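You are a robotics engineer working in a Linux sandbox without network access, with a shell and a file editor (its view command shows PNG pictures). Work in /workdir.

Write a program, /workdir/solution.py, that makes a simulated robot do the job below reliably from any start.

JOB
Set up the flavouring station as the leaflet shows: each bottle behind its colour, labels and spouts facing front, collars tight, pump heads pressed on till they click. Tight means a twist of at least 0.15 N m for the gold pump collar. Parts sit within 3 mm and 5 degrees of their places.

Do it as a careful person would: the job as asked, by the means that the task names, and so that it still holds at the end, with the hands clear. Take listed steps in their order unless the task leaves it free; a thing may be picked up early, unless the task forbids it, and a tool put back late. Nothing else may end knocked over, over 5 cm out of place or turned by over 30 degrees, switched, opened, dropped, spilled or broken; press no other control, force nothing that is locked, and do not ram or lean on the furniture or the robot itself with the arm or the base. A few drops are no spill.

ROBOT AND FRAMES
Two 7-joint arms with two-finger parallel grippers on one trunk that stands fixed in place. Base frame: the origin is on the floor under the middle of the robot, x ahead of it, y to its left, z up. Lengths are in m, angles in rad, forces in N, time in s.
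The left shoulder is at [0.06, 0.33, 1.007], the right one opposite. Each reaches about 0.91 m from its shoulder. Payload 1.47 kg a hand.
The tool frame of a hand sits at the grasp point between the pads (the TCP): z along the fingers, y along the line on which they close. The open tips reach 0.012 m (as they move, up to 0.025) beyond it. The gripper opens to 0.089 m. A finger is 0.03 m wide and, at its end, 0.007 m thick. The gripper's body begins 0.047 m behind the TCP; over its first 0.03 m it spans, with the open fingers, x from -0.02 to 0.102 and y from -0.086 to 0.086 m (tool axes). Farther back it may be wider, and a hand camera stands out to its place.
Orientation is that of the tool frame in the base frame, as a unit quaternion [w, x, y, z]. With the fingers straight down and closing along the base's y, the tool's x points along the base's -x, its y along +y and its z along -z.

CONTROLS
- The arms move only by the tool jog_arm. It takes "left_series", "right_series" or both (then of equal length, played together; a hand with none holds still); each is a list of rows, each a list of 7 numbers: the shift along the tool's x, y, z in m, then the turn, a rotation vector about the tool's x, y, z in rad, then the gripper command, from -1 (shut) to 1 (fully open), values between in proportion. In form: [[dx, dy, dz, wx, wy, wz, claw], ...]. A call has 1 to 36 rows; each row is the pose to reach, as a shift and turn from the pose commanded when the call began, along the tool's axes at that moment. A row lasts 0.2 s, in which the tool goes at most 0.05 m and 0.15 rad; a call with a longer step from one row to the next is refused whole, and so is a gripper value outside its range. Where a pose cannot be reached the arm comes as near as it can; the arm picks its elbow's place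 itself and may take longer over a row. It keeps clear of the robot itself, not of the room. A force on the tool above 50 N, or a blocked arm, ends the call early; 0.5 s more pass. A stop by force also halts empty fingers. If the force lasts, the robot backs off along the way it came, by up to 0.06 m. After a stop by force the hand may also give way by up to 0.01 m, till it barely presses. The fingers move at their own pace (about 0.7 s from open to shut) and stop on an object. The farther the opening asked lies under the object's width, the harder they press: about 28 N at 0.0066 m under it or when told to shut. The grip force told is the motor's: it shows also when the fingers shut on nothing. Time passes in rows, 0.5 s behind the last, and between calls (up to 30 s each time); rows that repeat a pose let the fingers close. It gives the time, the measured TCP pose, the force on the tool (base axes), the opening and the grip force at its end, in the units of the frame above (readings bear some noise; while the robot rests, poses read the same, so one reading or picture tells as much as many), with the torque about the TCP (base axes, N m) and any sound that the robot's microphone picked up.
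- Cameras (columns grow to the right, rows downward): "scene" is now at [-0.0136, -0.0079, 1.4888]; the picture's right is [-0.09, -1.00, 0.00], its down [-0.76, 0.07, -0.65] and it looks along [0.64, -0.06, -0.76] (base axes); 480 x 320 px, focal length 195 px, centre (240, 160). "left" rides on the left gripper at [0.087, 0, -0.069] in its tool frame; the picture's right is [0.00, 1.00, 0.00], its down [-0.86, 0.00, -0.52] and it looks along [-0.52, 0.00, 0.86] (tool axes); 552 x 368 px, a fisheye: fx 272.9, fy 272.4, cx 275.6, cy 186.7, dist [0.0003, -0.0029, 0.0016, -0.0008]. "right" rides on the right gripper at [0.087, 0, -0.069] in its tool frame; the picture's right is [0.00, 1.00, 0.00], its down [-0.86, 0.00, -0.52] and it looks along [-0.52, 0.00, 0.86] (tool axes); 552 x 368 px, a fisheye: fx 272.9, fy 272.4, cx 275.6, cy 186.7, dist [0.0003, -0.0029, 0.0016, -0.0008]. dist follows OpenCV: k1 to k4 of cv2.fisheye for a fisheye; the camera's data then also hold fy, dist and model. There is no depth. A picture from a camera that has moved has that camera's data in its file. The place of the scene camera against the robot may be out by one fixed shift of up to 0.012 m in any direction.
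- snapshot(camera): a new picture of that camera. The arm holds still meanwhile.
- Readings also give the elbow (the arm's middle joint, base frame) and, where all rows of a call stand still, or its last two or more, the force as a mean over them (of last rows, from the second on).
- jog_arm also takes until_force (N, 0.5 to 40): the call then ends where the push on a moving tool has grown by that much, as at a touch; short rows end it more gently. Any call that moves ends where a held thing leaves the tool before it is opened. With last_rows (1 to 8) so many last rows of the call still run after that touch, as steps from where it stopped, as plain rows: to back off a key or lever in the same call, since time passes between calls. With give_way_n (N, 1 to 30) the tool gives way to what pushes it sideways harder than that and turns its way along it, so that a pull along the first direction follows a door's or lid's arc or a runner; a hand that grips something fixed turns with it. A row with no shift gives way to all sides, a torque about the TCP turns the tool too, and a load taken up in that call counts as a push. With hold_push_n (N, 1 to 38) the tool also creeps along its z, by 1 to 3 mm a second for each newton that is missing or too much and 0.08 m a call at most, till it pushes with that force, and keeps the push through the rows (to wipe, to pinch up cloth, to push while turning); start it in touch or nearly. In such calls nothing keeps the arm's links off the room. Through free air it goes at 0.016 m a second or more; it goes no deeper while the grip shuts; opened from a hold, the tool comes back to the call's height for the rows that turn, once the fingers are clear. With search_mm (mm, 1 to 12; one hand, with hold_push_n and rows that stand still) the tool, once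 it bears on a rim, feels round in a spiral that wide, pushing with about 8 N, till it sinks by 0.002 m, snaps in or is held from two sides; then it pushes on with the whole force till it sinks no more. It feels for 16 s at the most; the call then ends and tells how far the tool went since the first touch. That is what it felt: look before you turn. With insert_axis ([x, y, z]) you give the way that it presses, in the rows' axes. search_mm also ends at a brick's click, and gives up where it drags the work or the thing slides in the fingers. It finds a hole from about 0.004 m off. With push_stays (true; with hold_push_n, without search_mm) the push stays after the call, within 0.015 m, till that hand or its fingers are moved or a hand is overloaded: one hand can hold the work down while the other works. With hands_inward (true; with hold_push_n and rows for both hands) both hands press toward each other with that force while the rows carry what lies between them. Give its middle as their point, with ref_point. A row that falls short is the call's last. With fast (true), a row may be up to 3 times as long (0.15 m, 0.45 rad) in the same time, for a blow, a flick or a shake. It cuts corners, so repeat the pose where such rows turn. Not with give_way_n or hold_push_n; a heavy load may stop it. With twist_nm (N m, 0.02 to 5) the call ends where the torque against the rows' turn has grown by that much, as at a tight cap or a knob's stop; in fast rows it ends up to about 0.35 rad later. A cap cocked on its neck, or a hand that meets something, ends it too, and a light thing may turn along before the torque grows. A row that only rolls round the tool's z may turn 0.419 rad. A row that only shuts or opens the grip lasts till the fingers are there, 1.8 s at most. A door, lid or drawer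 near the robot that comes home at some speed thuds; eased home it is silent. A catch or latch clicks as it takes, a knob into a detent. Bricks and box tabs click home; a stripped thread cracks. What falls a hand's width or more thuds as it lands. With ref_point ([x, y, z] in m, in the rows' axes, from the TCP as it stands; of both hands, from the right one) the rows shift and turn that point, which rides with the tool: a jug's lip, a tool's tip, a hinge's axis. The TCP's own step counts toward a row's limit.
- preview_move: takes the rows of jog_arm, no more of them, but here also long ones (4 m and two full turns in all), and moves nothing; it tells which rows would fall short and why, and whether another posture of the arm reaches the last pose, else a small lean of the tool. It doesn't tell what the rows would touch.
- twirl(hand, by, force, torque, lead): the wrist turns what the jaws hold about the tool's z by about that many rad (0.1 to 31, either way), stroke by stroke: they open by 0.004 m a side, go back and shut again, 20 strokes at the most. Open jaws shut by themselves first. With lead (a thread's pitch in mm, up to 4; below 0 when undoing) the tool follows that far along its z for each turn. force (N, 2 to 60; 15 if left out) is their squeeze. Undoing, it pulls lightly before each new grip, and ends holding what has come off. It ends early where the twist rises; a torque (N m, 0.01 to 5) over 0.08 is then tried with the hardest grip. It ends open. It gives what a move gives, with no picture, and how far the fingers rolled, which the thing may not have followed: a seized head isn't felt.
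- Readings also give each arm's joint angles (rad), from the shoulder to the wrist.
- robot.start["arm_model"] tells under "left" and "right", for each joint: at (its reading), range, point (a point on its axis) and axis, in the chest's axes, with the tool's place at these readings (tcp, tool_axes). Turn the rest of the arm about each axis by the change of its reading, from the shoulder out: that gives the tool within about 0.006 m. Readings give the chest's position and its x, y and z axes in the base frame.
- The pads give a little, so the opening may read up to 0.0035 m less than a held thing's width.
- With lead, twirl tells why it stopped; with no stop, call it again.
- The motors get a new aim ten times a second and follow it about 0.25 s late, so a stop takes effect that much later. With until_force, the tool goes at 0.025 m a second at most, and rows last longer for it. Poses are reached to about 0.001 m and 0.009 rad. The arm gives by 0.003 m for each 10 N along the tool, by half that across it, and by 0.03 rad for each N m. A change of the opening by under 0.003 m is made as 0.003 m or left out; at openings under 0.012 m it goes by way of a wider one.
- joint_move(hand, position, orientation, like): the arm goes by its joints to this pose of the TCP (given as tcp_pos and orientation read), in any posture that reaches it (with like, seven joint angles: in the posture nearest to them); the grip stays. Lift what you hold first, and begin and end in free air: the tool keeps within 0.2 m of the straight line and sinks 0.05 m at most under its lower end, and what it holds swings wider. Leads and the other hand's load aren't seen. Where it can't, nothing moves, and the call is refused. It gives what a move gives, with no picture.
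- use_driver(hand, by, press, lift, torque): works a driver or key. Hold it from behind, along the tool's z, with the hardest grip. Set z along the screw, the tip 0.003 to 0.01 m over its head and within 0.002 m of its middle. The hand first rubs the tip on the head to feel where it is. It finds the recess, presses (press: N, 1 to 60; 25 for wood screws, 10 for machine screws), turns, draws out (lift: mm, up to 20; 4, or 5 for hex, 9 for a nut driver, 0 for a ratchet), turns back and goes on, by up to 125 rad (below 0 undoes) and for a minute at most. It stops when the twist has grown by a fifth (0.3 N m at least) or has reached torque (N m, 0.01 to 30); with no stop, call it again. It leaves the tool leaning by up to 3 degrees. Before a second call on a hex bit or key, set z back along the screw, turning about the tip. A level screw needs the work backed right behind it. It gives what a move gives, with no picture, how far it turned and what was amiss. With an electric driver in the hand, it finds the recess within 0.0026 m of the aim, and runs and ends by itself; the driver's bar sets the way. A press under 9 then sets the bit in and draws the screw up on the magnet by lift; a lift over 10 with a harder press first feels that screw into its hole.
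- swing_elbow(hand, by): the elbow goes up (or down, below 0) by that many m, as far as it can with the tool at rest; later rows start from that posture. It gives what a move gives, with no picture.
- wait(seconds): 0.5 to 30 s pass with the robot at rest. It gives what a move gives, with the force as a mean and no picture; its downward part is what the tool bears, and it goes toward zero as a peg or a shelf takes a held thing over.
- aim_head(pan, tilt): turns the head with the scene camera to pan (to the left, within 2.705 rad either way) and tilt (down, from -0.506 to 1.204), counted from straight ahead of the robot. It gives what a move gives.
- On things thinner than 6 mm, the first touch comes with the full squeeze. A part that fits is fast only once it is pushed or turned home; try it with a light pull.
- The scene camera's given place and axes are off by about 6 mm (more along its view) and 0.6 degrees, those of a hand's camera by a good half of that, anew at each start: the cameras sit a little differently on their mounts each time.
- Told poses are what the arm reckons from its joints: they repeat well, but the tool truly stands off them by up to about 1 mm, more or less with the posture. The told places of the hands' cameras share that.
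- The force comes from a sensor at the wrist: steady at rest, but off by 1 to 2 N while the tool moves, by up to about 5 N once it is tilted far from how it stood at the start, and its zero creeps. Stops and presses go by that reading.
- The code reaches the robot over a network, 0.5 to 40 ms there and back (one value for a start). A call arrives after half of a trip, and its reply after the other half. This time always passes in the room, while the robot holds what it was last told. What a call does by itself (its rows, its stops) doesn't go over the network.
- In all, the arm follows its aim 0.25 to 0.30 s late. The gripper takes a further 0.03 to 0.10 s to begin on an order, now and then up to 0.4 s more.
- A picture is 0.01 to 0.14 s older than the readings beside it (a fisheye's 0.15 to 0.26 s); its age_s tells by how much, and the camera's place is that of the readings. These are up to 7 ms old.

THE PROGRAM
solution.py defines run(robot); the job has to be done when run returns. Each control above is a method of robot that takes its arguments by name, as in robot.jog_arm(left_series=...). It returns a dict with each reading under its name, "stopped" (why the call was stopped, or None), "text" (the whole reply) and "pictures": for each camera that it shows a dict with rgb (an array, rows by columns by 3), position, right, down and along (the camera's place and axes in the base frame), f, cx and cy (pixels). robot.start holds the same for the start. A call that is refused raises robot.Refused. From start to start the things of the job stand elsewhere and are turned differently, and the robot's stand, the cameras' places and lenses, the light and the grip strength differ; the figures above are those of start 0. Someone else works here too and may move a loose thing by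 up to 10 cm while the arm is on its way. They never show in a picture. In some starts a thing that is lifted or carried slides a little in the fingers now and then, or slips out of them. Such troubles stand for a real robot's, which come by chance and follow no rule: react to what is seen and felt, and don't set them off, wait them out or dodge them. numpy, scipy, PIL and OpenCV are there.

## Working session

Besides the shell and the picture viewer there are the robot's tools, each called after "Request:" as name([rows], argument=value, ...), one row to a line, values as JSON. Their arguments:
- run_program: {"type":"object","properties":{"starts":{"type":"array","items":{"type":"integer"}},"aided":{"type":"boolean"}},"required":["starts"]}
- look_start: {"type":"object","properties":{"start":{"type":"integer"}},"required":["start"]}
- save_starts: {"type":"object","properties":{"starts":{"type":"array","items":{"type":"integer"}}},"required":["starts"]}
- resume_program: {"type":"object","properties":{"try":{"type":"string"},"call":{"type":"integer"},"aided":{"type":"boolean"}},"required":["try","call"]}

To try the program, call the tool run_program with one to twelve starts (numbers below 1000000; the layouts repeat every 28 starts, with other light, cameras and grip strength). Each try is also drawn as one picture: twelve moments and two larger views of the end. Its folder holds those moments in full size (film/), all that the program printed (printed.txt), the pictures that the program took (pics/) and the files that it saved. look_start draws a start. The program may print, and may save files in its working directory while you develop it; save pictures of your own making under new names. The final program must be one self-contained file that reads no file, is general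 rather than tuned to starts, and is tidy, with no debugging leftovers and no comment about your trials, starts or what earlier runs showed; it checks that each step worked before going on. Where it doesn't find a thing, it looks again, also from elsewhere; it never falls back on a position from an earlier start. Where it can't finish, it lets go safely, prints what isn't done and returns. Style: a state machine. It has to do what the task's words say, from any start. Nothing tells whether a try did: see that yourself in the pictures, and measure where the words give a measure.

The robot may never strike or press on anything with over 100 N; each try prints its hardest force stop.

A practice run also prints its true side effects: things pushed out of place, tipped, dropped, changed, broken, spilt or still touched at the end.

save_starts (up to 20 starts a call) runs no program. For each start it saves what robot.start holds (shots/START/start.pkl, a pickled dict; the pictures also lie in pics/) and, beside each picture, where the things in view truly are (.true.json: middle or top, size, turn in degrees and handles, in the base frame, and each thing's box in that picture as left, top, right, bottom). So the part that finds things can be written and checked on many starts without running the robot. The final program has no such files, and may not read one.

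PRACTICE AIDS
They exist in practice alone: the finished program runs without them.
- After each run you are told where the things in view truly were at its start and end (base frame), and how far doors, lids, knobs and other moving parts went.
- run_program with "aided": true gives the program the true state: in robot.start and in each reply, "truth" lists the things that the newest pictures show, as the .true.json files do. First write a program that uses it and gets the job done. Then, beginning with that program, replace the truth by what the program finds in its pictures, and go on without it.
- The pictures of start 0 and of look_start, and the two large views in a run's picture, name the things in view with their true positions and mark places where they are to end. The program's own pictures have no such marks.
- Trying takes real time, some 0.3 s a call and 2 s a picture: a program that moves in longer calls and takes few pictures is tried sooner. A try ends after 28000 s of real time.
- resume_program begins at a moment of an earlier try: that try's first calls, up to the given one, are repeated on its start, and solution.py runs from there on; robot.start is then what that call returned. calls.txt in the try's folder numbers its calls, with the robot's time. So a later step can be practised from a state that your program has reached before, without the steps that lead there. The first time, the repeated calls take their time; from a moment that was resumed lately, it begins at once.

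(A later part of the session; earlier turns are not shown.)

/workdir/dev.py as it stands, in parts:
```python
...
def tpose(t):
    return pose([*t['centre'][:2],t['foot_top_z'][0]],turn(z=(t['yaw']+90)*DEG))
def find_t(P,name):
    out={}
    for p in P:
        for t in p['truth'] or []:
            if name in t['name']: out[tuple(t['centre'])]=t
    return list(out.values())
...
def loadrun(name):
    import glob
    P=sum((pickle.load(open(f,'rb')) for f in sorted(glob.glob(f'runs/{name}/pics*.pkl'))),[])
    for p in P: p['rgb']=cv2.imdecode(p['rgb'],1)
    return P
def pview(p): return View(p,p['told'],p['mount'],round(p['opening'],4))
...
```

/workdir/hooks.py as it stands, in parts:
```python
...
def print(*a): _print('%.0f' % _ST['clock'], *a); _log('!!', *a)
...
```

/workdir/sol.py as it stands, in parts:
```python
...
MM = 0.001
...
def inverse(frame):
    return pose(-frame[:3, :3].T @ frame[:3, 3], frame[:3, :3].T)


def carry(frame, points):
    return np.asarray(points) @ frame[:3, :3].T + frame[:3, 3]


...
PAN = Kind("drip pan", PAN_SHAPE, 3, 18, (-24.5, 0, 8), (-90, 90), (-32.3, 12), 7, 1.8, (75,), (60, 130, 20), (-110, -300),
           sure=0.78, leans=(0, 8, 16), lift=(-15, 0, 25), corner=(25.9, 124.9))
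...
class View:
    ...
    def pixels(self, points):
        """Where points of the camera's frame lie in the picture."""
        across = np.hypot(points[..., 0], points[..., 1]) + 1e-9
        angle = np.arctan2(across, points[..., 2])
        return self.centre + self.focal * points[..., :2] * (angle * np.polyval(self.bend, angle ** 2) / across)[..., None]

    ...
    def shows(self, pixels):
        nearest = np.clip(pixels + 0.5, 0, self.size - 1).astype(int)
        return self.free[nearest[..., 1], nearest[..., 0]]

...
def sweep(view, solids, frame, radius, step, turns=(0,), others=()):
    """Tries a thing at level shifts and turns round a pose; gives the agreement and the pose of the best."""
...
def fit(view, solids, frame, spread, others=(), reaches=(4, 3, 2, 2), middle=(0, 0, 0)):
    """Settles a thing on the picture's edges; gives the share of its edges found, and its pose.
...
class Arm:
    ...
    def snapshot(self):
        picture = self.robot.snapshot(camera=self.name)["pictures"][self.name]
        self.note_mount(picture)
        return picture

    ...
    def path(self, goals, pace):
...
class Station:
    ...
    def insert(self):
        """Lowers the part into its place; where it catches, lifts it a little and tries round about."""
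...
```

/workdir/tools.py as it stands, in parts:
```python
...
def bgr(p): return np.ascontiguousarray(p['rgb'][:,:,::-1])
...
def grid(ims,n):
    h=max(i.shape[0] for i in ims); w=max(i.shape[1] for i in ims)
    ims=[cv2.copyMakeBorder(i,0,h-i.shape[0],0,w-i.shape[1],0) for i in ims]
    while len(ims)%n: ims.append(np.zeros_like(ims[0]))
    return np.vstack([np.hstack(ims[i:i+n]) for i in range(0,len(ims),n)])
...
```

View /workdir/v/a.png

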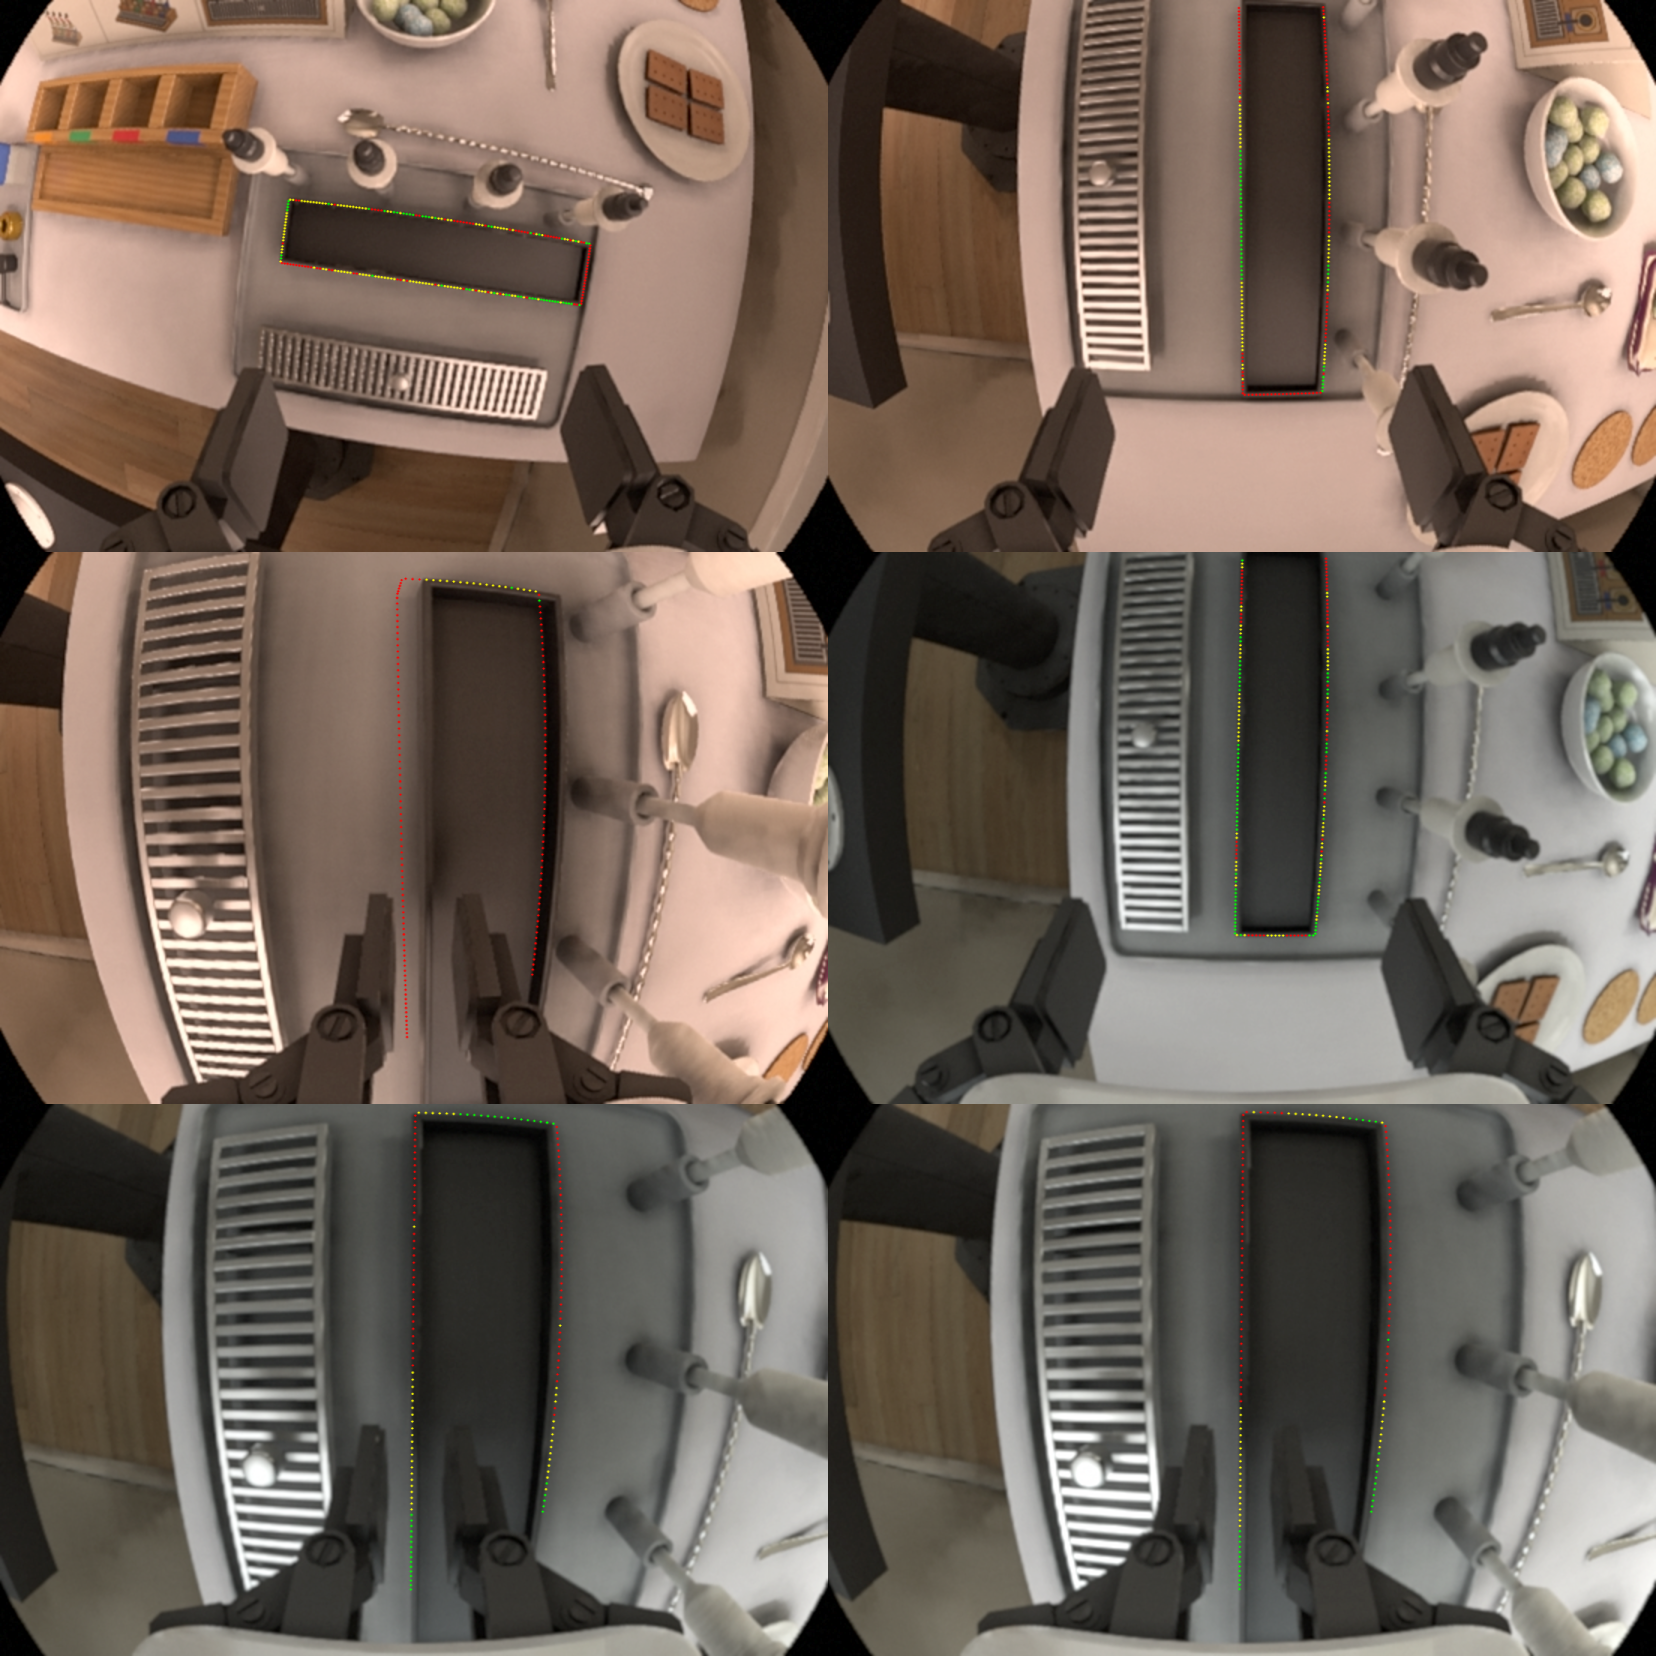

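```bash
cd /workdir && sed -n '/#89 /,/#99 /p' runs/017_start32/log.txt | cut -c1-170; cat > /tmp/s1.py <<'E'
import sys,glob; sys.path.insert(0,'/workdir')
from dev import *
for n in sorted(glob.glob('runs/01[67]_*')):
    P=loadrun(n[5:]); out=[]
    for i,p in enumerate(P):
        if p['tag']=='close_in' and p['part'][0]=='drip pan':
            v=pview(p); t=find_t([p],'drip pan')
            if not t: continue
            T=tpose(t[0]); F=p['part'][1]
            s,G=sweep(v,PAN.solids,F,30*MM,2*MM); s2,G2=sweep(v,PAN.solids,G,2*MM,.5*MM)
            s3,G3=fit(v,PAN.solids,G,(1,1,.01,.01,.01,.3),(),(4,3,2))
            e=lambda F:'%.1f,%.1f'%tuple((F-T)[:2,3]*1e3)
            out.append('#%d age%.2f prior %s sw %.2f %s fit %.2f %s'%(i,p.get('age_s',-1),e(F),s,e(G),s3,e(G3)))
    print(n[5:],' | '.join(out))
E
python3 /tmp/s1.py
```

```text
  #89 120.3 join r n=0  [ 470.3 -333.3  961.3] F [-0.4  0.4 -0.1] T -0.05 -0.06 -0.04 op 88.9 J [-0.1 -0.3 -0.1  2.5  0.4  0.8 -1.1]  
  #90 121.9 join r n=0  [ 560.3 -328.6  936.5] F [-0.2  0.1 -0.6] T 0.01 -0.03 -0.04 op 88.9 J [-0.1  0.2 -0.   1.9  0.4  1.1 -1.9]  
  #91 122.7 join r n=0  [ 560.3 -329.4  910.1] F [0. 0. 0.] T 0.00 0.00 -0.03 op 88.9 J [-0.2  0.2  0.1  2.   0.4  1.  -1.9]  
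  #92 123.7 jog_ r n=2  [ 560.1 -329.5  910.1] F [-0.1  0.1 -0.1] T -0.02 -0.01 -0.03 op 88.9 J [-0.2  0.2  0.1  2.   0.4  1.  -1.9]   right joints allow a turn about the
  #93 pic 17
  share 0.81
  part drip pan [ 0.2  1.5 -0.2] dyaw -0.6 tilt 0.0/0 right tilt 21 yaw 90
CLOSE_IN ('drip pan', None)
  #94 125.3 jog_ r n=2  [ 560.1 -329.5  910.1] F [ 0.   0.  -0.2] T 0.01 0.00 -0.03 op 18.3 J [-0.2  0.2  0.1  2.   0.4  1.  -1.9]   right joints allow a turn about the t
  #95 126.6 join r n=0  [ 555.3 -264.8  810.4] F [ 0.5 -0.3  1.1] T -0.01 0.07 0.01 op 18.3 J [-0.2  0.3  0.3  2.2  0.6  0.5 -2. ]  
  #96 pic 18
  share 0.42
!! close_in: the drip pan has been moved
RECOVER ('drip pan', None)
  #97 127.6 jog_ r n=2  [ 554.1 -264.7  809.6] F [ 0.  -0.2 -0.4] T 0.04 0.00 -0.03 op 18.3 J [-0.2  0.3  0.3  2.2  0.5  0.5 -2. ]   right joints allow a turn about the t
  #98 129.2 jog_ r n=5  [ 553.6 -265.7  860. ] F [ 0.   0.  -0.2] T 0.01 0.01 -0.01 op 18.3 J [-0.2  0.2  0.3  2.2  0.5  0.7 -2. ]   right joints allow a turn about the t
CHECK_STAND ('drip pan', None)
  #99 130.3 join r n=0  [ 553.5 -264.8  950.7] F [ 0.1  0.4 -0.2] T -0.04 0.03 -0.01 op 18.3 J [-0.2  0.   0.2  2.1  0.4  0.9 -1.9]  
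016_start12 #11 age0.21 prior 0.4,-0.2 sw 0.92 -1.6,-0.2 fit 0.93 -0.6,-0.0
016_start3 #11 age0.18 prior -0.9,0.6 sw 0.86 -0.9,2.6 fit 1.00 -1.0,1.7 | #16 age0.17 prior -0.9,3.6 sw 0.90 -2.9,-0.4 fit 1.00 -2.2,-0.3
016_start32 #11 age0.20 prior -26.3,13.0 sw 0.81 -0.3,-1.0 fit 0.75 -1.6,-0.6 | #14 age0.19 prior 1.0,-6.7 sw 0.79 -3.0,-0.7 fit 0.67 -2.4,0.3 | #21 age0.21 prior -0.7,1.6 sw 0.74 -0.7,-0.4 fit 0.78 -0.2,-2.7 | #23 age0.21 prior -0.4,1.3 sw 0.73 -0.4,-2.7 fit 0.67 -0.2,-2.7 | #29 age0.22 prior 1.3,3.0 sw 0.70 3.3,1.0 fit 0.75 2.6,0.4
016_start33 #11 age0.20 prior -0.3,2.9 sw 0.89 -2.3,0.9 fit 0.98 -1.3,1.1
016_start38 
016_start41 #11 age0.21 prior -0.4,0.8 sw 0.94 -0.4,-1.2 fit 0.98 -0.2,-1.2 | #16 age0.21 prior 30.2,-1.7 sw 0.94 24.2,-1.7 fit 0.99 24.0,-1.7 | #19 age0.20 prior 0.7,-0.3 sw 0.93 -3.3,1.7 fit 0.71 -3.6,1.2
016_start44 
016_start47 
016_start48 
016_start53 
016_start54 #11 age0.18 prior -0.7,0.7 sw 0.89 -2.7,-3.3 fit 0.92 -1.3,-2.3
016_start7 #11 age0.18 prior -0.2,3.6 sw 0.96 -0.2,1.6 fit 1.00 0.0,1.3 | #17 age0.18 prior 1.9,-0.6 sw 0.55 -4.1,1.4 fit 0.65 -4.9,0.8 | #23 age0.17 prior -1.5,-1.1 sw 0.55 2.5,28.9 fit 0.80 1.9,28.9 | #29 age0.18 prior 1.1,0.1 sw 0.83 3.1,0.1 fit 0.82 2.3,-0.7
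017_start12 #11 age0.20 prior 0.1,1.0 sw 0.86 -1.9,-1.0 fit 0.72 -2.2,-0.8
017_start32 #11 age0.20 prior -26.8,14.7 sw 0.84 -0.8,-3.3 fit 0.68 -0.9,-3.4 | #18 age0.17 prior 0.2,1.5 sw 0.89 6.2,-2.5 fit 0.90 6.1,-2.5 | #25 age0.17 prior 0.2,1.8 sw 0.81 -3.8,-2.2 fit 0.74 -3.3,-1.3 | #34 age0.20 prior -0.2,1.2 sw 0.92 -0.2,5.2 fit 0.84 -0.7,4.0
017_start43 #11 age0.21 prior -0.3,0.6 sw 0.97 -0.3,0.6 fit 1.00 -0.4,0.5
017_start56 #11 age0.18 prior -0.9,1.4 sw 0.92 -0.9,-0.6 fit 1.00 -2.0,-0.5
017_start57 #11 age0.21 prior -0.3,0.8 sw 0.89 -0.3,-1.2 fit 0.92 -0.3,0.3 | #15 age0.23 prior -0.3,0.4 sw 0.86 -0.3,-1.6 fit 0.91 -0.1,-1.4 | #19 age0.22 prior -0.2,0.7 sw 0.90 -0.2,-1.3 fit 0.94 -0.4,0.0 | #25 age0.22 prior -0.4,0.7 sw 0.88 -0.4,0.7 fit 0.93 -0.9,1.0 | #29 age0.15 prior 0.9,-2.4 sw 0.90 0.9,-0.4 fit 0.79 1.0,-0.2
017_start59 #11 age0.24 prior 0.4,0.8 sw 0.94 0.4,0.8 fit 0.99 0.7,0.8
017_start61 #11 age0.19 prior -0.5,3.7 sw 0.86 -2.5,3.7 fit 0.97 -2.3,3.3
017_start63 #11 age0.22 prior 0.1,-1.9 sw 0.99 0.1,28.1 fit 1.00 0.1,28.1
017_start66 #11 age0.23 prior -0.7,1.4 sw 0.95 1.3,-0.6 fit 0.99 0.6,-0.5
017_start69 #11 age0.19 prior -0.3,2.3 sw 0.87 -2.3,0.3 fit 0.99 -1.0,0.7
017_start72 #11 age0.25 prior -0.9,1.5 sw 0.95 -0.9,-0.5 fit 1.00 -1.6,-0.1
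017_start82 #11 age0.18 prior -0.3,-0.3 sw 0.92 -2.3,-0.3 fit 1.00 -1.8,0.2
```

```bash
cd /workdir
cat > /tmp/s1.py <<'E'
import sys,glob; sys.path.insert(0,'/workdir')
from dev import *
def crop(p,pt,half=0.06,size=330,g=0.6):
    v=pview(p); c=carry(inverse(v.camera),pt); q=v.pixels(c); r=half*v.focal[0]/np.linalg.norm(c)
    M=np.array([[2*r/size,0,q[0]-r],[0,2*r/size,q[1]-r]])
    im=cv2.warpAffine(bgr(p),M,(size,size),flags=cv2.INTER_CUBIC|cv2.WARP_INVERSE_MAP)
    return (255*(im/255.)**g).astype(np.uint8),np.linalg.norm(c),v.shows(q)
ims=[]
for n,pt in (('017_start32',(0.565,0.04,0.77)),('017_start69',(0.64,-0.085,0.762))):
    P=loadrun(n); L=[]
    for i,p in enumerate(P):
        if i>(127 if '32' in n else 108):
            im,d,ok=crop(p,pt)
            if ok and all(np.linalg.norm(p['tcp']-P[j]['tcp'])>0.03 for _,j,_ in L): L.append((d,i,im))
    L.sort(key=lambda a:a[0]); print([(i,round(d,2)) for d,i,_ in L[:10]]); ims+=[a[2] for a in L[:10]]
cv2.imwrite('v/a.png',grid(ims,5))
print([t for t in P[110]['truth'] if 'head' in t['name'] or 'collar' in t['name'] or 'tube' in t['name']][::4])
E
python3 /tmp/s1.py
```

```text
[(128, np.float64(0.3)), (139, np.float64(0.31)), (140, np.float64(0.32)), (135, np.float64(0.32)), (129, np.float64(0.32)), (130, np.float64(0.34)), (144, np.float64(0.38)), (142, np.float64(0.38)), (145, np.float64(0.43)), (141, np.float64(0.45))]
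[(190, np.float64(0.19)), (121, np.float64(0.32)), (193, np.float64(0.33)), (117, np.float64(0.33)), (194, np.float64(0.34)), (109, np.float64(0.34)), (111, np.float64(0.34)), (119, np.float64(0.35)), (110, np.float64(0.36)), (116, np.float64(0.36))]
[{'name': 'dip tube pump', 'centre': [0.77, 0.155, 0.849], 'size': [0.026, 0.026, 0.15], 'yaw': -67.0, 'tilt': 0, 'foot_top_z': [0.774, 0.924]}, {'name': 'gold pump collar', 'centre': [0.77, 0.155, 0.882], 'size': [0.036, 0.036, 0.021], 'yaw': -125.0, 'tilt': 0, 'foot_top_z': [0.872, 0.893]}, {'name': 'black pump head', 'centre': [0.749, 0.155, 0.925], 'size': [0.024, 0.067, 0.022], 'yaw': -89.0, 'tilt': 0, 'foot_top_z': [0.914, 0.937]}]
```

View /workdir/v/a.png

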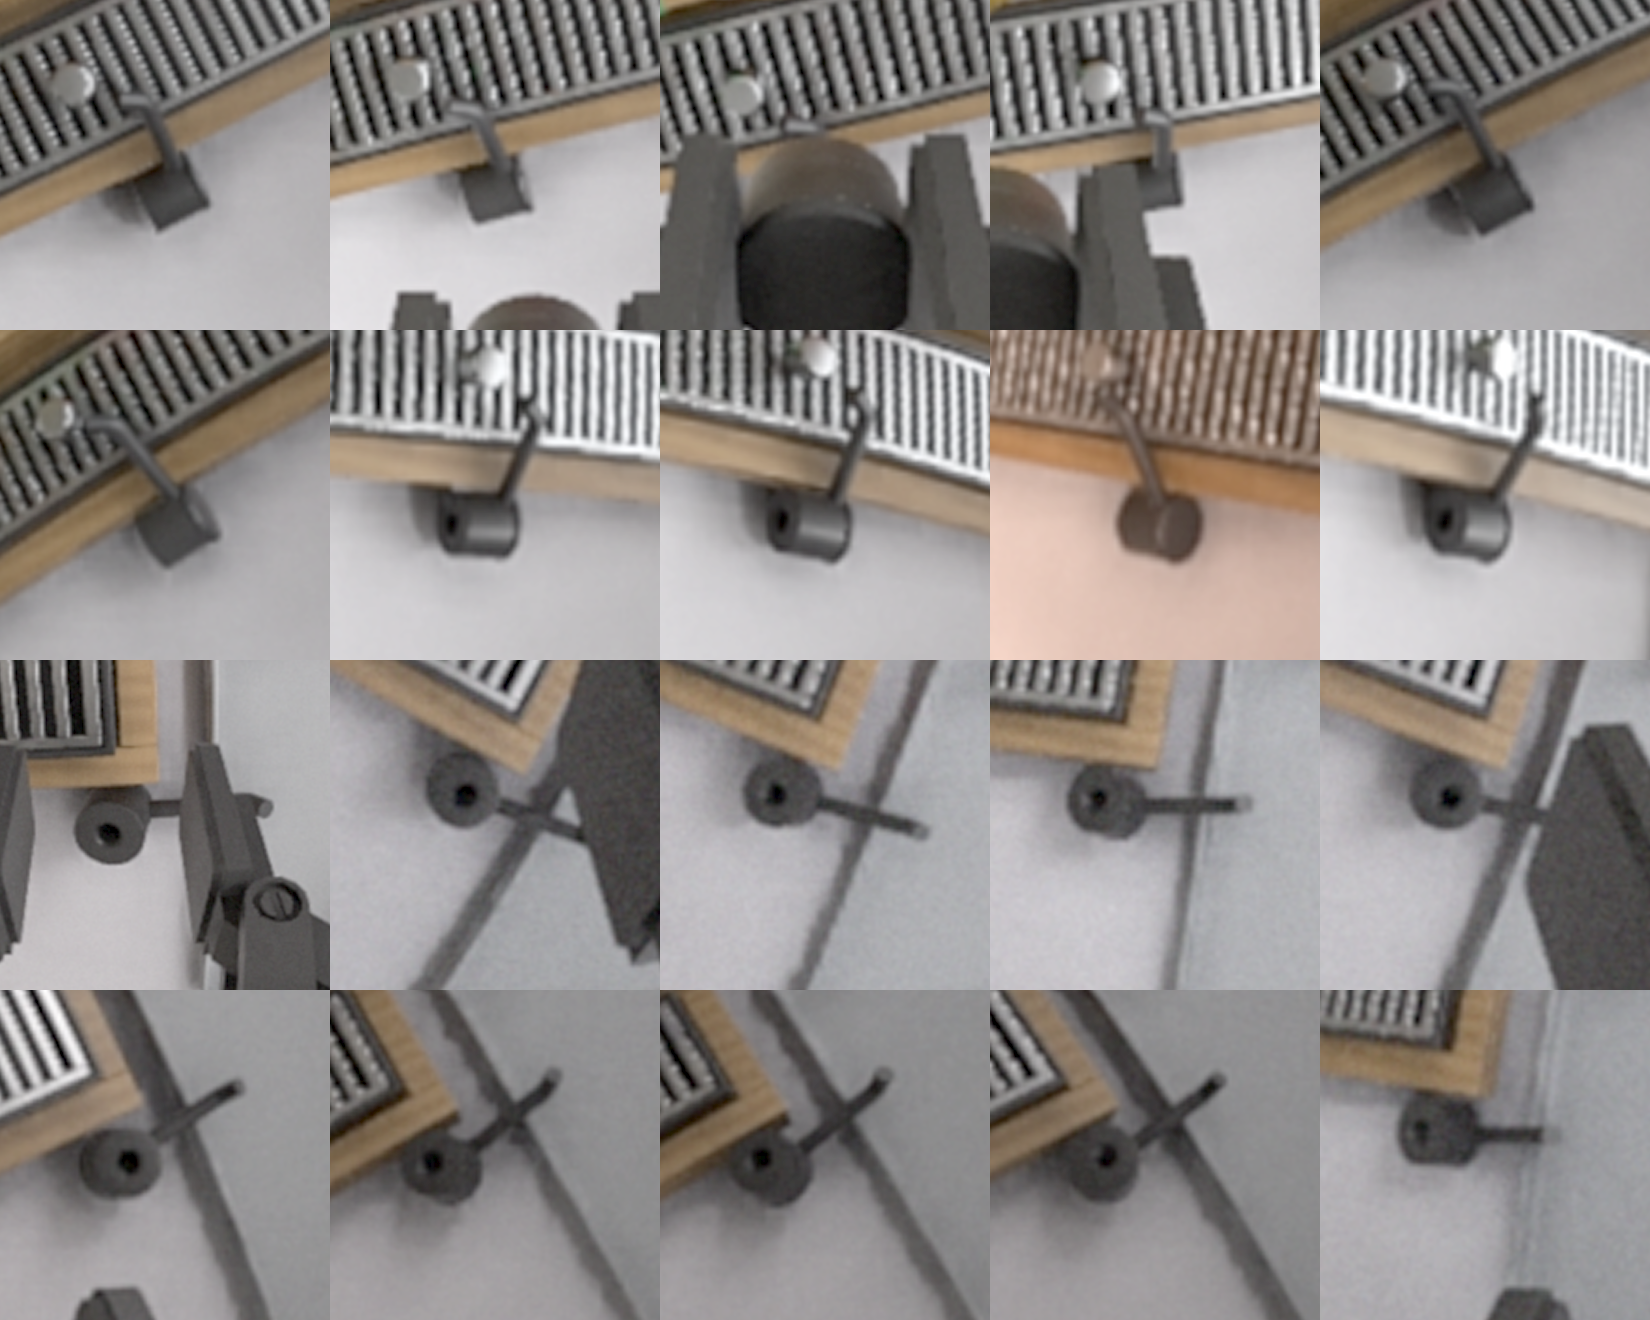

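```bash
cd /workdir && cat /tmp/ed1.py | head -20; cat mk.sh build.sh; sed -n 1,200p mock.py
```

```text
import re
def sub(path, old, new):
    s=open(path).read(); assert s.count(old)==1, (path, old, s.count(old)); open(path,'w').write(s.replace(old,new))
def between(path, a, b, new):
    s=open(path).read(); i=s.index(a); j=s.index(b,i) if b else len(s); open(path,'w').write(s[:i]+new+s[j:])
#!/bin/sh
cd /workdir && ./build.sh && cat sol.py hooks.py > solution.py && python3 -c "import solution"
#!/bin/sh
cd /workdir && cat src/p[0-9]*.py > ${1:-sol.py}
# kinematic dry run: no pictures, truth stands in for vision
from dev import *
import sys,time
class Robot:
    class Refused(Exception): pass
    def __init__(s,st):
        s.start=pickle.load(open('shots/%d/start.pkl'%st,'rb')); s.r={k:v for k,v in s.start.items()}; s.r['stopped']=None
        s.ch={h:Chain(s.start['arm_model'][h],s.start['chest position']) for h in('left','right')}
        s.q={h:np.array(s.start[h+'_joint angles']) for h in s.ch}; s.cmd={h:s.ch[h].forward(s.q[h])[0] for h in s.ch}
        s.n=s.hops=0; s.warn=[]; s.S=None; s.elb=0
    def out(s,h):
        T=s.ch[h].forward(s.q[h])[0]; x,y,z,w=Rotation.from_matrix(T[:3,:3]).as_quat(); s.n+=1
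        s.r.update({h+'_tcp_pos':T[:3,3],h+'_orientation':[w,x,y,z],h+'_joint angles':s.q[h]})
        q=s.q[h]; s.elb=max(s.elb,(1 if h=='left' else -1)*np.sin(q[0])*np.sin(q[1])*.293)
        if np.abs(q[:6:2]).max()>2 and s.S.layout is not None or abs(q[6])>2.97: s.w('limit %s'%q)
        return dict(s.r)
    def w(s,t): s.warn.append('%s %s %s'%(s.S.step and title(s.S.step),s.S.state,t))
    def joint_move(s,hand,position,orientation,like):
        w,x,y,z=orientation; G=pose(position,Rotation.from_quat([x,y,z,w]).as_matrix()); c=s.ch[hand]; like=np.array(like)
        if distance(c.forward(like)[0],G)>.002: s.w('unreach %s'%G[:3,3])
        if like[3]<.42 or like[3]>2.92: s.w('J4 %s %s'%(G[:3,3],like))
        A=c.forward(s.q[hand])[0]; F=[c.forward(s.q[hand]+t*(like-s.q[hand]))[0] for t in(.25,.5,.75)]
        dev=max(distance(a,b) for a,b in zip(F,between(A,G,(.25,.5,.75))))
        if dev>.012 and s.S.layout is not None: s.w('dev %.0f %s %s'%(dev*1e3,s.q[hand],like))
        s.q[hand]=like; s.cmd[hand]=G; s.hops+=1; s.r['stopped']=None; return s.out(hand)
    def jog_arm(s,**k):
        h='left' if 'left_series' in k else 'right'; c=s.ch[h]; C=s.cmd[h]; q0=s.q[h]; prev=np.eye(4); s.r['stopped']=None; s.r['heard']=''
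        for row in k[h+'_series']:
            d=unscrew(inverse(prev)@screw(np.array(row[:6]))); prev=screw(np.array(row[:6]))
            if np.linalg.norm(d[:3])>.05 or np.linalg.norm(d[3:])>.15: s.w('long row')
            G=C@prev; q=s.q[h]
            for _ in range(8):
                T,J=c.forward(q); e=np.r_[G[:3,3]-T[:3,3],unscrew(G@inverse(T))[3:]]
                q=q+J.T@np.linalg.solve(J@J.T+1e-5*np.eye(6),e)
            if np.abs(q-s.q[h]).max()>.35: s.w('race %.2f %s'%(np.abs(q-s.q[h]).max(),q))
            s.q[h]=q
        s.cmd[h]=G; op=(row[6]+1)/2*FULL_OPENING; S=s.S
        s.r[h+'_opening']=op if op>0 else S.part.kind.width*MM
        s.r[h+'_ft_torque']=[0,0,0]
        if S.state=='press' and len(S.done)!=15 or S.state=='push' and k.get('until_force')==30: s.r['heard']='snap'
        if S.state=='push' and k.get('until_force')==3.5: s.r['stopped']='touch'
        if 'twist_nm' in k and S.part.turned>1000*DEG: s.r['stopped']='twist'; s.r[h+'_ft_torque']=[0,0,.3]
        return s.out(h)
class M(Station):
    def run(s):
        state=s.find_stand
        while state: s.state=state.__name__; state=state()
    def search_stand(s,v,c): return 1,s.true_stand
    def calibrate(s):
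        for arm in s.arms:
            s.take_arm(arm)
            for a in (-32,0,32): arm.glide(arm.facing(carry(s.stand,(-.02,0,.02)),.3,a*DEG))
        s.layout=s.stand
        for kinds in ([PUMP],list(BOTTLES.values())): s.survey(s.zone(kinds[0].zone),kinds)
        return s.choose
    def spot(s,v,kind,c): s.loose+=[p for p in s.all if p.kind is kind]
    def recognise(s,v,k,f,r,o): return 1,f
    def takes_stem(s): Station.takes_stem(s); return True
    tl=[]
    def grasp(s):
        s.tl=s.tl+[s.arm.name[0]+'%.0f'%(tilt_of(s.grip)/DEG)+('/%.0f'%(s.stroke/DEG) if s.part.mounted else '')]
        return Station.grasp(s)
_h=Chain.way
def way(c,a,g):
    p=_h(c,a,g)
    if p is None: r.w('noway %s'%g[:3,3])
    elif len(p)>9: r.w('fallback %d %s %s'%(len(p),a,p[-1]))
    return p
Chain.way=way
S.fit=lambda v,so,f,*a,**k:(1,f)
S.in_sight=lambda *a:True
Arm.nudge=lambda s,d,most:(s.play([shifted(s.aim,d*(most/2)*MM)]),most/2)[1]
Arm.view=lambda s,p=None:None
for st in map(int,sys.argv[1:]):
    T=truth(st); g=lambda n:sorted([t for t in T if n in t['name']],key=lambda t:-t['centre'][1])
    loose=[Part(PAN,tpose(g('drip pan')[0])),Part(GRATE,tpose(g('grate')[0]))]
    for c,n in zip(POCKETS,('caramel','mint','cherry','blueberry')): loose.append(Part(BOTTLES[c],tpose(g(n)[0])))
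    loose+=[Part(PUMP,tpose(t)) for t in g('tube')]+[Part(COLLAR,tpose(t)) for t in g('collar')]+[Part(HEAD,shifted(tpose(t),(-.0455,0,0))) for t in g('collar')]
    for q in loose:
        if abs(heading(q.frame))>2: q.frame=q.frame@pose(axes=turn(z=np.pi))
    tg=g('grate')[0]['tilt']
    if tg>3: loose[1].frame=loose[1].frame@pose((0,0,.007))@pose(axes=turn(y=-tg*DEG*(1 if st%4 else -1)))
    if st%2: loose[0].frame=shifted(loose[0].frame,(.03,0,0))
    r=Robot(st); m=r.S=M(r); m.all=loose; m.true_stand=tpose(g('syrup stand')[0]); t0=time.time()
    try: m.run()
    except Trouble as e: r.w('TROUBLE %s'%e)
    print(st,m.true_stand[:2,3],'gt',tg,'done',len(m.done),'calls',r.n,'hops',r.hops,'elbow out %.2f'%r.elb,' '.join(m.tl)); [print('   '+w,flush=True) for w in r.warn[:4]]
```

```bash
cd /workdir && wc -l src/*.py && cat src/p1_geometry.py src/p2_shapes.py
```

```text
  132 src/p1_geometry.py
   90 src/p2_shapes.py
  252 src/p3_vision.py
  263 src/p4_arm.py
  142 src/p5_plan.py
  565 src/p6_job.py
 1444 total
"""Sets up the flavouring station: pan, grate, bottles, pumps, collars and heads, in the leaflet's order."""
from copy import copy
from dataclasses import dataclass
from functools import lru_cache
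from operator import itemgetter

import cv2
import numpy as np
from scipy.spatial import ConvexHull
from scipy.spatial.transform import Rotation

MM = 0.001
DEG = np.pi / 180
UP = np.array([0.0, 0.0, 1.0])
by_first = itemgetter(0)


# ---------------------------------------------------------------- poses (4 x 4 matrices)

def pose(position=(0, 0, 0), axes=None):
    result = np.eye(4)
    result[:3, 3] = position
    if axes is not None:
        result[:3, :3] = axes
    return result


def turn(x=0.0, y=0.0, z=0.0):
    return cv2.Rodrigues(np.array([x, y, z], float))[0]


def screw(six):
    """The pose made of a shift and a rotation vector."""
    return pose(six[:3], turn(*six[3:]))


def unscrew(frame):
    return np.r_[frame[:3, 3], Rotation.from_matrix(frame[:3, :3]).as_rotvec()]


def inverse(frame):
    return pose(-frame[:3, :3].T @ frame[:3, 3], frame[:3, :3].T)


def carry(frame, points):
    return np.asarray(points) @ frame[:3, :3].T + frame[:3, 3]


def shifted(frame, by):
    return pose(frame[:3, 3] + by, frame[:3, :3])


def pivot(point, axes):
    """A turn about a point."""
    return pose(point, axes) @ pose(np.negative(point))


def distance(a, b):
    return np.linalg.norm(a[:3, 3] - b[:3, 3])


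def heading(frame):
    return np.arctan2(frame[1, 0] - frame[0, 1], frame[0, 0] + frame[1, 1])


def lean(frame):
    return np.arccos(np.clip(frame[2, 2], -1, 1))


def unit(vectors):
    return vectors / (np.linalg.norm(vectors, axis=-1, keepdims=True) + 1e-12)


# ---------------------------------------------------------------- shapes (given in mm)

class Solid:
    """A convex piece of a thing. Its look names the colour that tells it from its surroundings."""

    def __init__(self, corners, look=None):
        corners = np.array(corners, float) * MM
        hull = ConvexHull(corners)
        self.look = look
        self.planes = np.unique(hull.equations.round(7), axis=0)
        self.centre = (corners.min(0) + corners.max(0)) / 2
        self.radius = np.linalg.norm(corners - self.centre, axis=1).max()
        rows = []
        for face, others in enumerate(hull.neighbors):
            for corner, other in enumerate(others):
                normals = hull.equations[[face, other], :3]
                if face < other and normals[0] @ normals[1] < 0.9999:
                    a, b = corners[np.delete(hull.simplices[face], corner)]
                    count = max(1, round(np.linalg.norm(b - a) / (2.5 * MM)))
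                    rows += [(a + (b - a) * (k + 0.5) / count, unit(b - a), *normals) for k in range(count)]
        self.marks = np.array(rows).transpose(1, 0, 2)
        self.points = self.marks[0]

    def entry(self, eye, rays):
        """How far each ray runs before it enters the solid."""
        depth = np.full(len(rays), np.inf)
        offset = self.centre - eye
        near = offset @ offset - (rays @ offset) ** 2 < self.radius ** 2
        slope = rays[near] @ self.planes[:, :3].T
        reach = -(self.planes[:, :3] @ eye + self.planes[:, 3]) / np.where(slope == 0, 1e-12, slope)
        enter = np.where(slope < 0, reach, -np.inf).max(1)
        leave = np.where(slope >= 0, reach, np.inf).min(1)
        depth[near] = np.where((enter < leave) & (enter > 0), enter, np.inf)
        return depth

    def gap(self, points):
        """A lower bound of the distance of the nearest point."""
        return (points @ self.planes[:, :3].T + self.planes[:, 3]).max(1).min()


def box(xs, ys, zs, look=None):
    return Solid([(x, y, z) for x in xs for y in ys for z in zs], look)


def lathe(rings, look=None, sides=32):
    """A round solid from (diameter, height) pairs."""
    angles = np.arange(sides) * 2 * np.pi / sides
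    return Solid([(d / 2 * np.cos(a), d / 2 * np.sin(a), z) for d, z in rings for a in angles], look)


def rod(diameter, low, high, look=None):
    return lathe([(diameter, low), (diameter, high)], look)


def slab(length, width, radius, zs, look=None):
    """A block with rounded upright edges."""
    angles = np.linspace(0, np.pi / 2, 4)
    return Solid([(sx * (length / 2 - radius + radius * np.cos(a)), sy * (width / 2 - radius + radius * np.sin(a)), z)
                  for a in angles for sx in (-1, 1) for sy in (-1, 1) for z in zs], look)


# Every thing has its origin under its middle, z up and, once it is in its place, x pointing away from the robot.
POCKETS = {"orange": 99, "green": 33, "red": -33, "blue": -99}

STAND = [box((-72, 72), (-138, 138), (0, 19), "wood"), box((2.3, 71.7), (-138, 138), (19, 46), "wood")]
STAND += [box((2.1, 10.9), (y - 17, y + 17), (31, 46.2), colour) for colour, y in POCKETS.items()]


def bottle_shape(colour):
    return [slab(48.2, 48.2, 7.7, (45, 88.8), colour), box((-24.3, 0), (-15.2, 15.2), (53.3, 79.9), "white"),
            slab(47, 47, 7.7, (0, 45)), slab(48.2, 48.2, 7.7, (88.8, 99)), rod(27, 99, 124)]


PAN_SHAPE = [box((-25.9, 25.9), (-124.9, 124.9), (0, 16), "black")]
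HOLLOW_PAN = [box((-25.9, 25.9), (-124.9, 124.9), (0, 3), "black")]
HOLLOW_PAN += [box((23 * side, 25.9 * side), (-124.9, 124.9), (0, 16), "black") for side in (-1, 1)]
HOLLOW_PAN += [box((-25.9, 25.9), (122 * side, 124.9 * side), (0, 16), "black") for side in (-1, 1)]
GRATE_SHAPE = [box((-22.2, 22.2), (-121.5, 121.5), (4, 10.5), "shiny"), rod(13, 10.5, 25, "shiny")]
GRATE_SHAPE += [box((-19.3, 19.3), (8 * k + 1.8, 8 * k + 6.2), (9, 10.55), "black") for k in range(-15, 15)]
COLLAR_SHAPE = [lathe([(35.5, 0), (35.5, 19), (31, 21)], "gold"), rod(16.2, 20, 21.1)]
PUMP_SHAPE = [rod(26.7, 113.2, 115.8, "white"), rod(15.7, 115.8, 130, "black"), rod(12.8, 130, 140.6, "black"),
              rod(6.6, 140.6, 150, "black"), rod(17, 72, 113), box((-2.5, 2.5), (-2.5, 2.5), (0, 72))]
HEAD_SHAPE = [rod(23.4, 0, 20, "black"), rod(25.5, 20, 22, "black"), box((-56, -46), (-3.3, 3.3), (6, 18)),
              Solid([(x, 3.3 * np.cos(a), z + 3.3 * np.sin(a)) for x, z in ((-48, 15.4), (0, 17.4))
                     for a in np.arange(12) * np.pi / 6], "black")]


@dataclass(eq=False)
class Kind:
    """What is known of a kind of part. Lengths are in mm, angles in degrees."""
    name: str
    solids: list
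    width: float              # between the pads
    opening: float            # of the fingers as they come and go
    pinch: tuple              # where the pads' lowest corner goes
    yaws: tuple               # of the hand against the part; none for a round part
    seat: tuple               # x and z of its place on the stand
    mouth: float              # how far above its place it can first catch on something
    home: float               # how far above its place it may seem to stop, as it can slide in the fingers
    approach: tuple           # how far before its place the hand stops to look
    standoff: tuple           # how far back and up from the grasp, and at what tilt, the hand looks at it
    zone: tuple               # where, from the stand, it is looked for first
    slant: float = 0          # how far back the camera must stay to see its sides
    sure: float = 0.5         # the share of its edges that a close look must find
    leans: tuple = (0,)       # by which the hand may lean toward the robot as it takes the part
    lift: tuple = (0, 0, 25)  # the way out of its tray or rack
    rests: float = 4          # height of its foot over the table as it waits
    afar: list = None         # its shape for the first search
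    corner: tuple = None      # of a flat part that goes into a recess


PAN = Kind("drip pan", PAN_SHAPE, 3, 18, (-24.5, 0, 8), (-90, 90), (-32.3, 12), 7, 1.8, (75,), (60, 130, 20), (-110, -300),
           sure=0.78, leans=(0, 8, 16), lift=(-15, 0, 25), corner=(25.9, 124.9))
GRATE = Kind("grate", GRATE_SHAPE, 14, 34, (0, 0, 13), tuple(range(-45, 46, 5)), (-32.3, 16), 12, 3, (62,), (50, 75, 20),
             (-200, -270), rests=11, afar=[box((-22, 22), (-121, 121), (4, 10.5), "ribbed")], corner=(22, 121))
BOTTLES = {colour: Kind(f"{colour} bottle", bottle_shape(colour), 48, 57, (0, 0, 76), (0,), (38, 12), 34, 28, (60,),
                        (120, 65, 35), (-60, 300), slant=120, sure=0.6) for colour in POCKETS}
PUMP = Kind("pump", PUMP_SHAPE, 16, 40, (0, 0, 118.5), (), (38, 24), 112, 24, (60,), (45, 50, 25), (-30, -300),
            lift=(0, 0, 60))
COLLAR = Kind("collar", COLLAR_SHAPE, 35, 48, (0, 0, 8.5), (), (38, 131), 43, 19, (100, 40), (45, 50, 20), (-140, 300))
HEAD = Kind("head", HEAD_SHAPE, 24, 38, (0, 0, 4), tuple(range(-15, 16, 5)), (38, 171), 3, 19, (100, 40), (60, 50, 20),
            (-170, 300))

THREAD_ANGLE = 1080 * DEG
THREAD_LENGTH = 9 * MM
HEAD_TRAVEL = 8 * MM
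HEAD_HEIGHT = 22 * MM


def finger_tip(opening):
    """How far the finger tips stand out beyond the TCP."""
    return np.sqrt(0.055 ** 2 - (opening / 2 - 0.0089) ** 2) - 0.03004


@lru_cache(None)
def finger_shape(opening):
    """The fingers and their links in the tool frame."""
    inner, tip = opening / 2 / MM, finger_tip(opening) / MM
    solids = []
    for side in (-1, 1):
        def piece(half, outline, look=None):
            return Solid([(x, side * (inner + y), tip + z) for x in (-half, half) for y, z in outline], look)
        solids += [piece(13.8, [(-0.2, -3.2), (1.8, -3.2), (1.8, -38.8), (-0.2, -38.8)], "black"),
                   piece(14.5, [(1.8, -2.1), (7.9, -2.1), (9.4, -40.8), (1.8, -40.8)], "black"),
                   piece(19, [(3, -41), (16, -40), (19, -48), (33, -57), (35, -66), (3, -66)])]
    return solids


HAND_BODY = [box((-20, 102), (-45, 45), (-80, -47)), box((-38, 38), (-55, 55), (-170, -75))]
```

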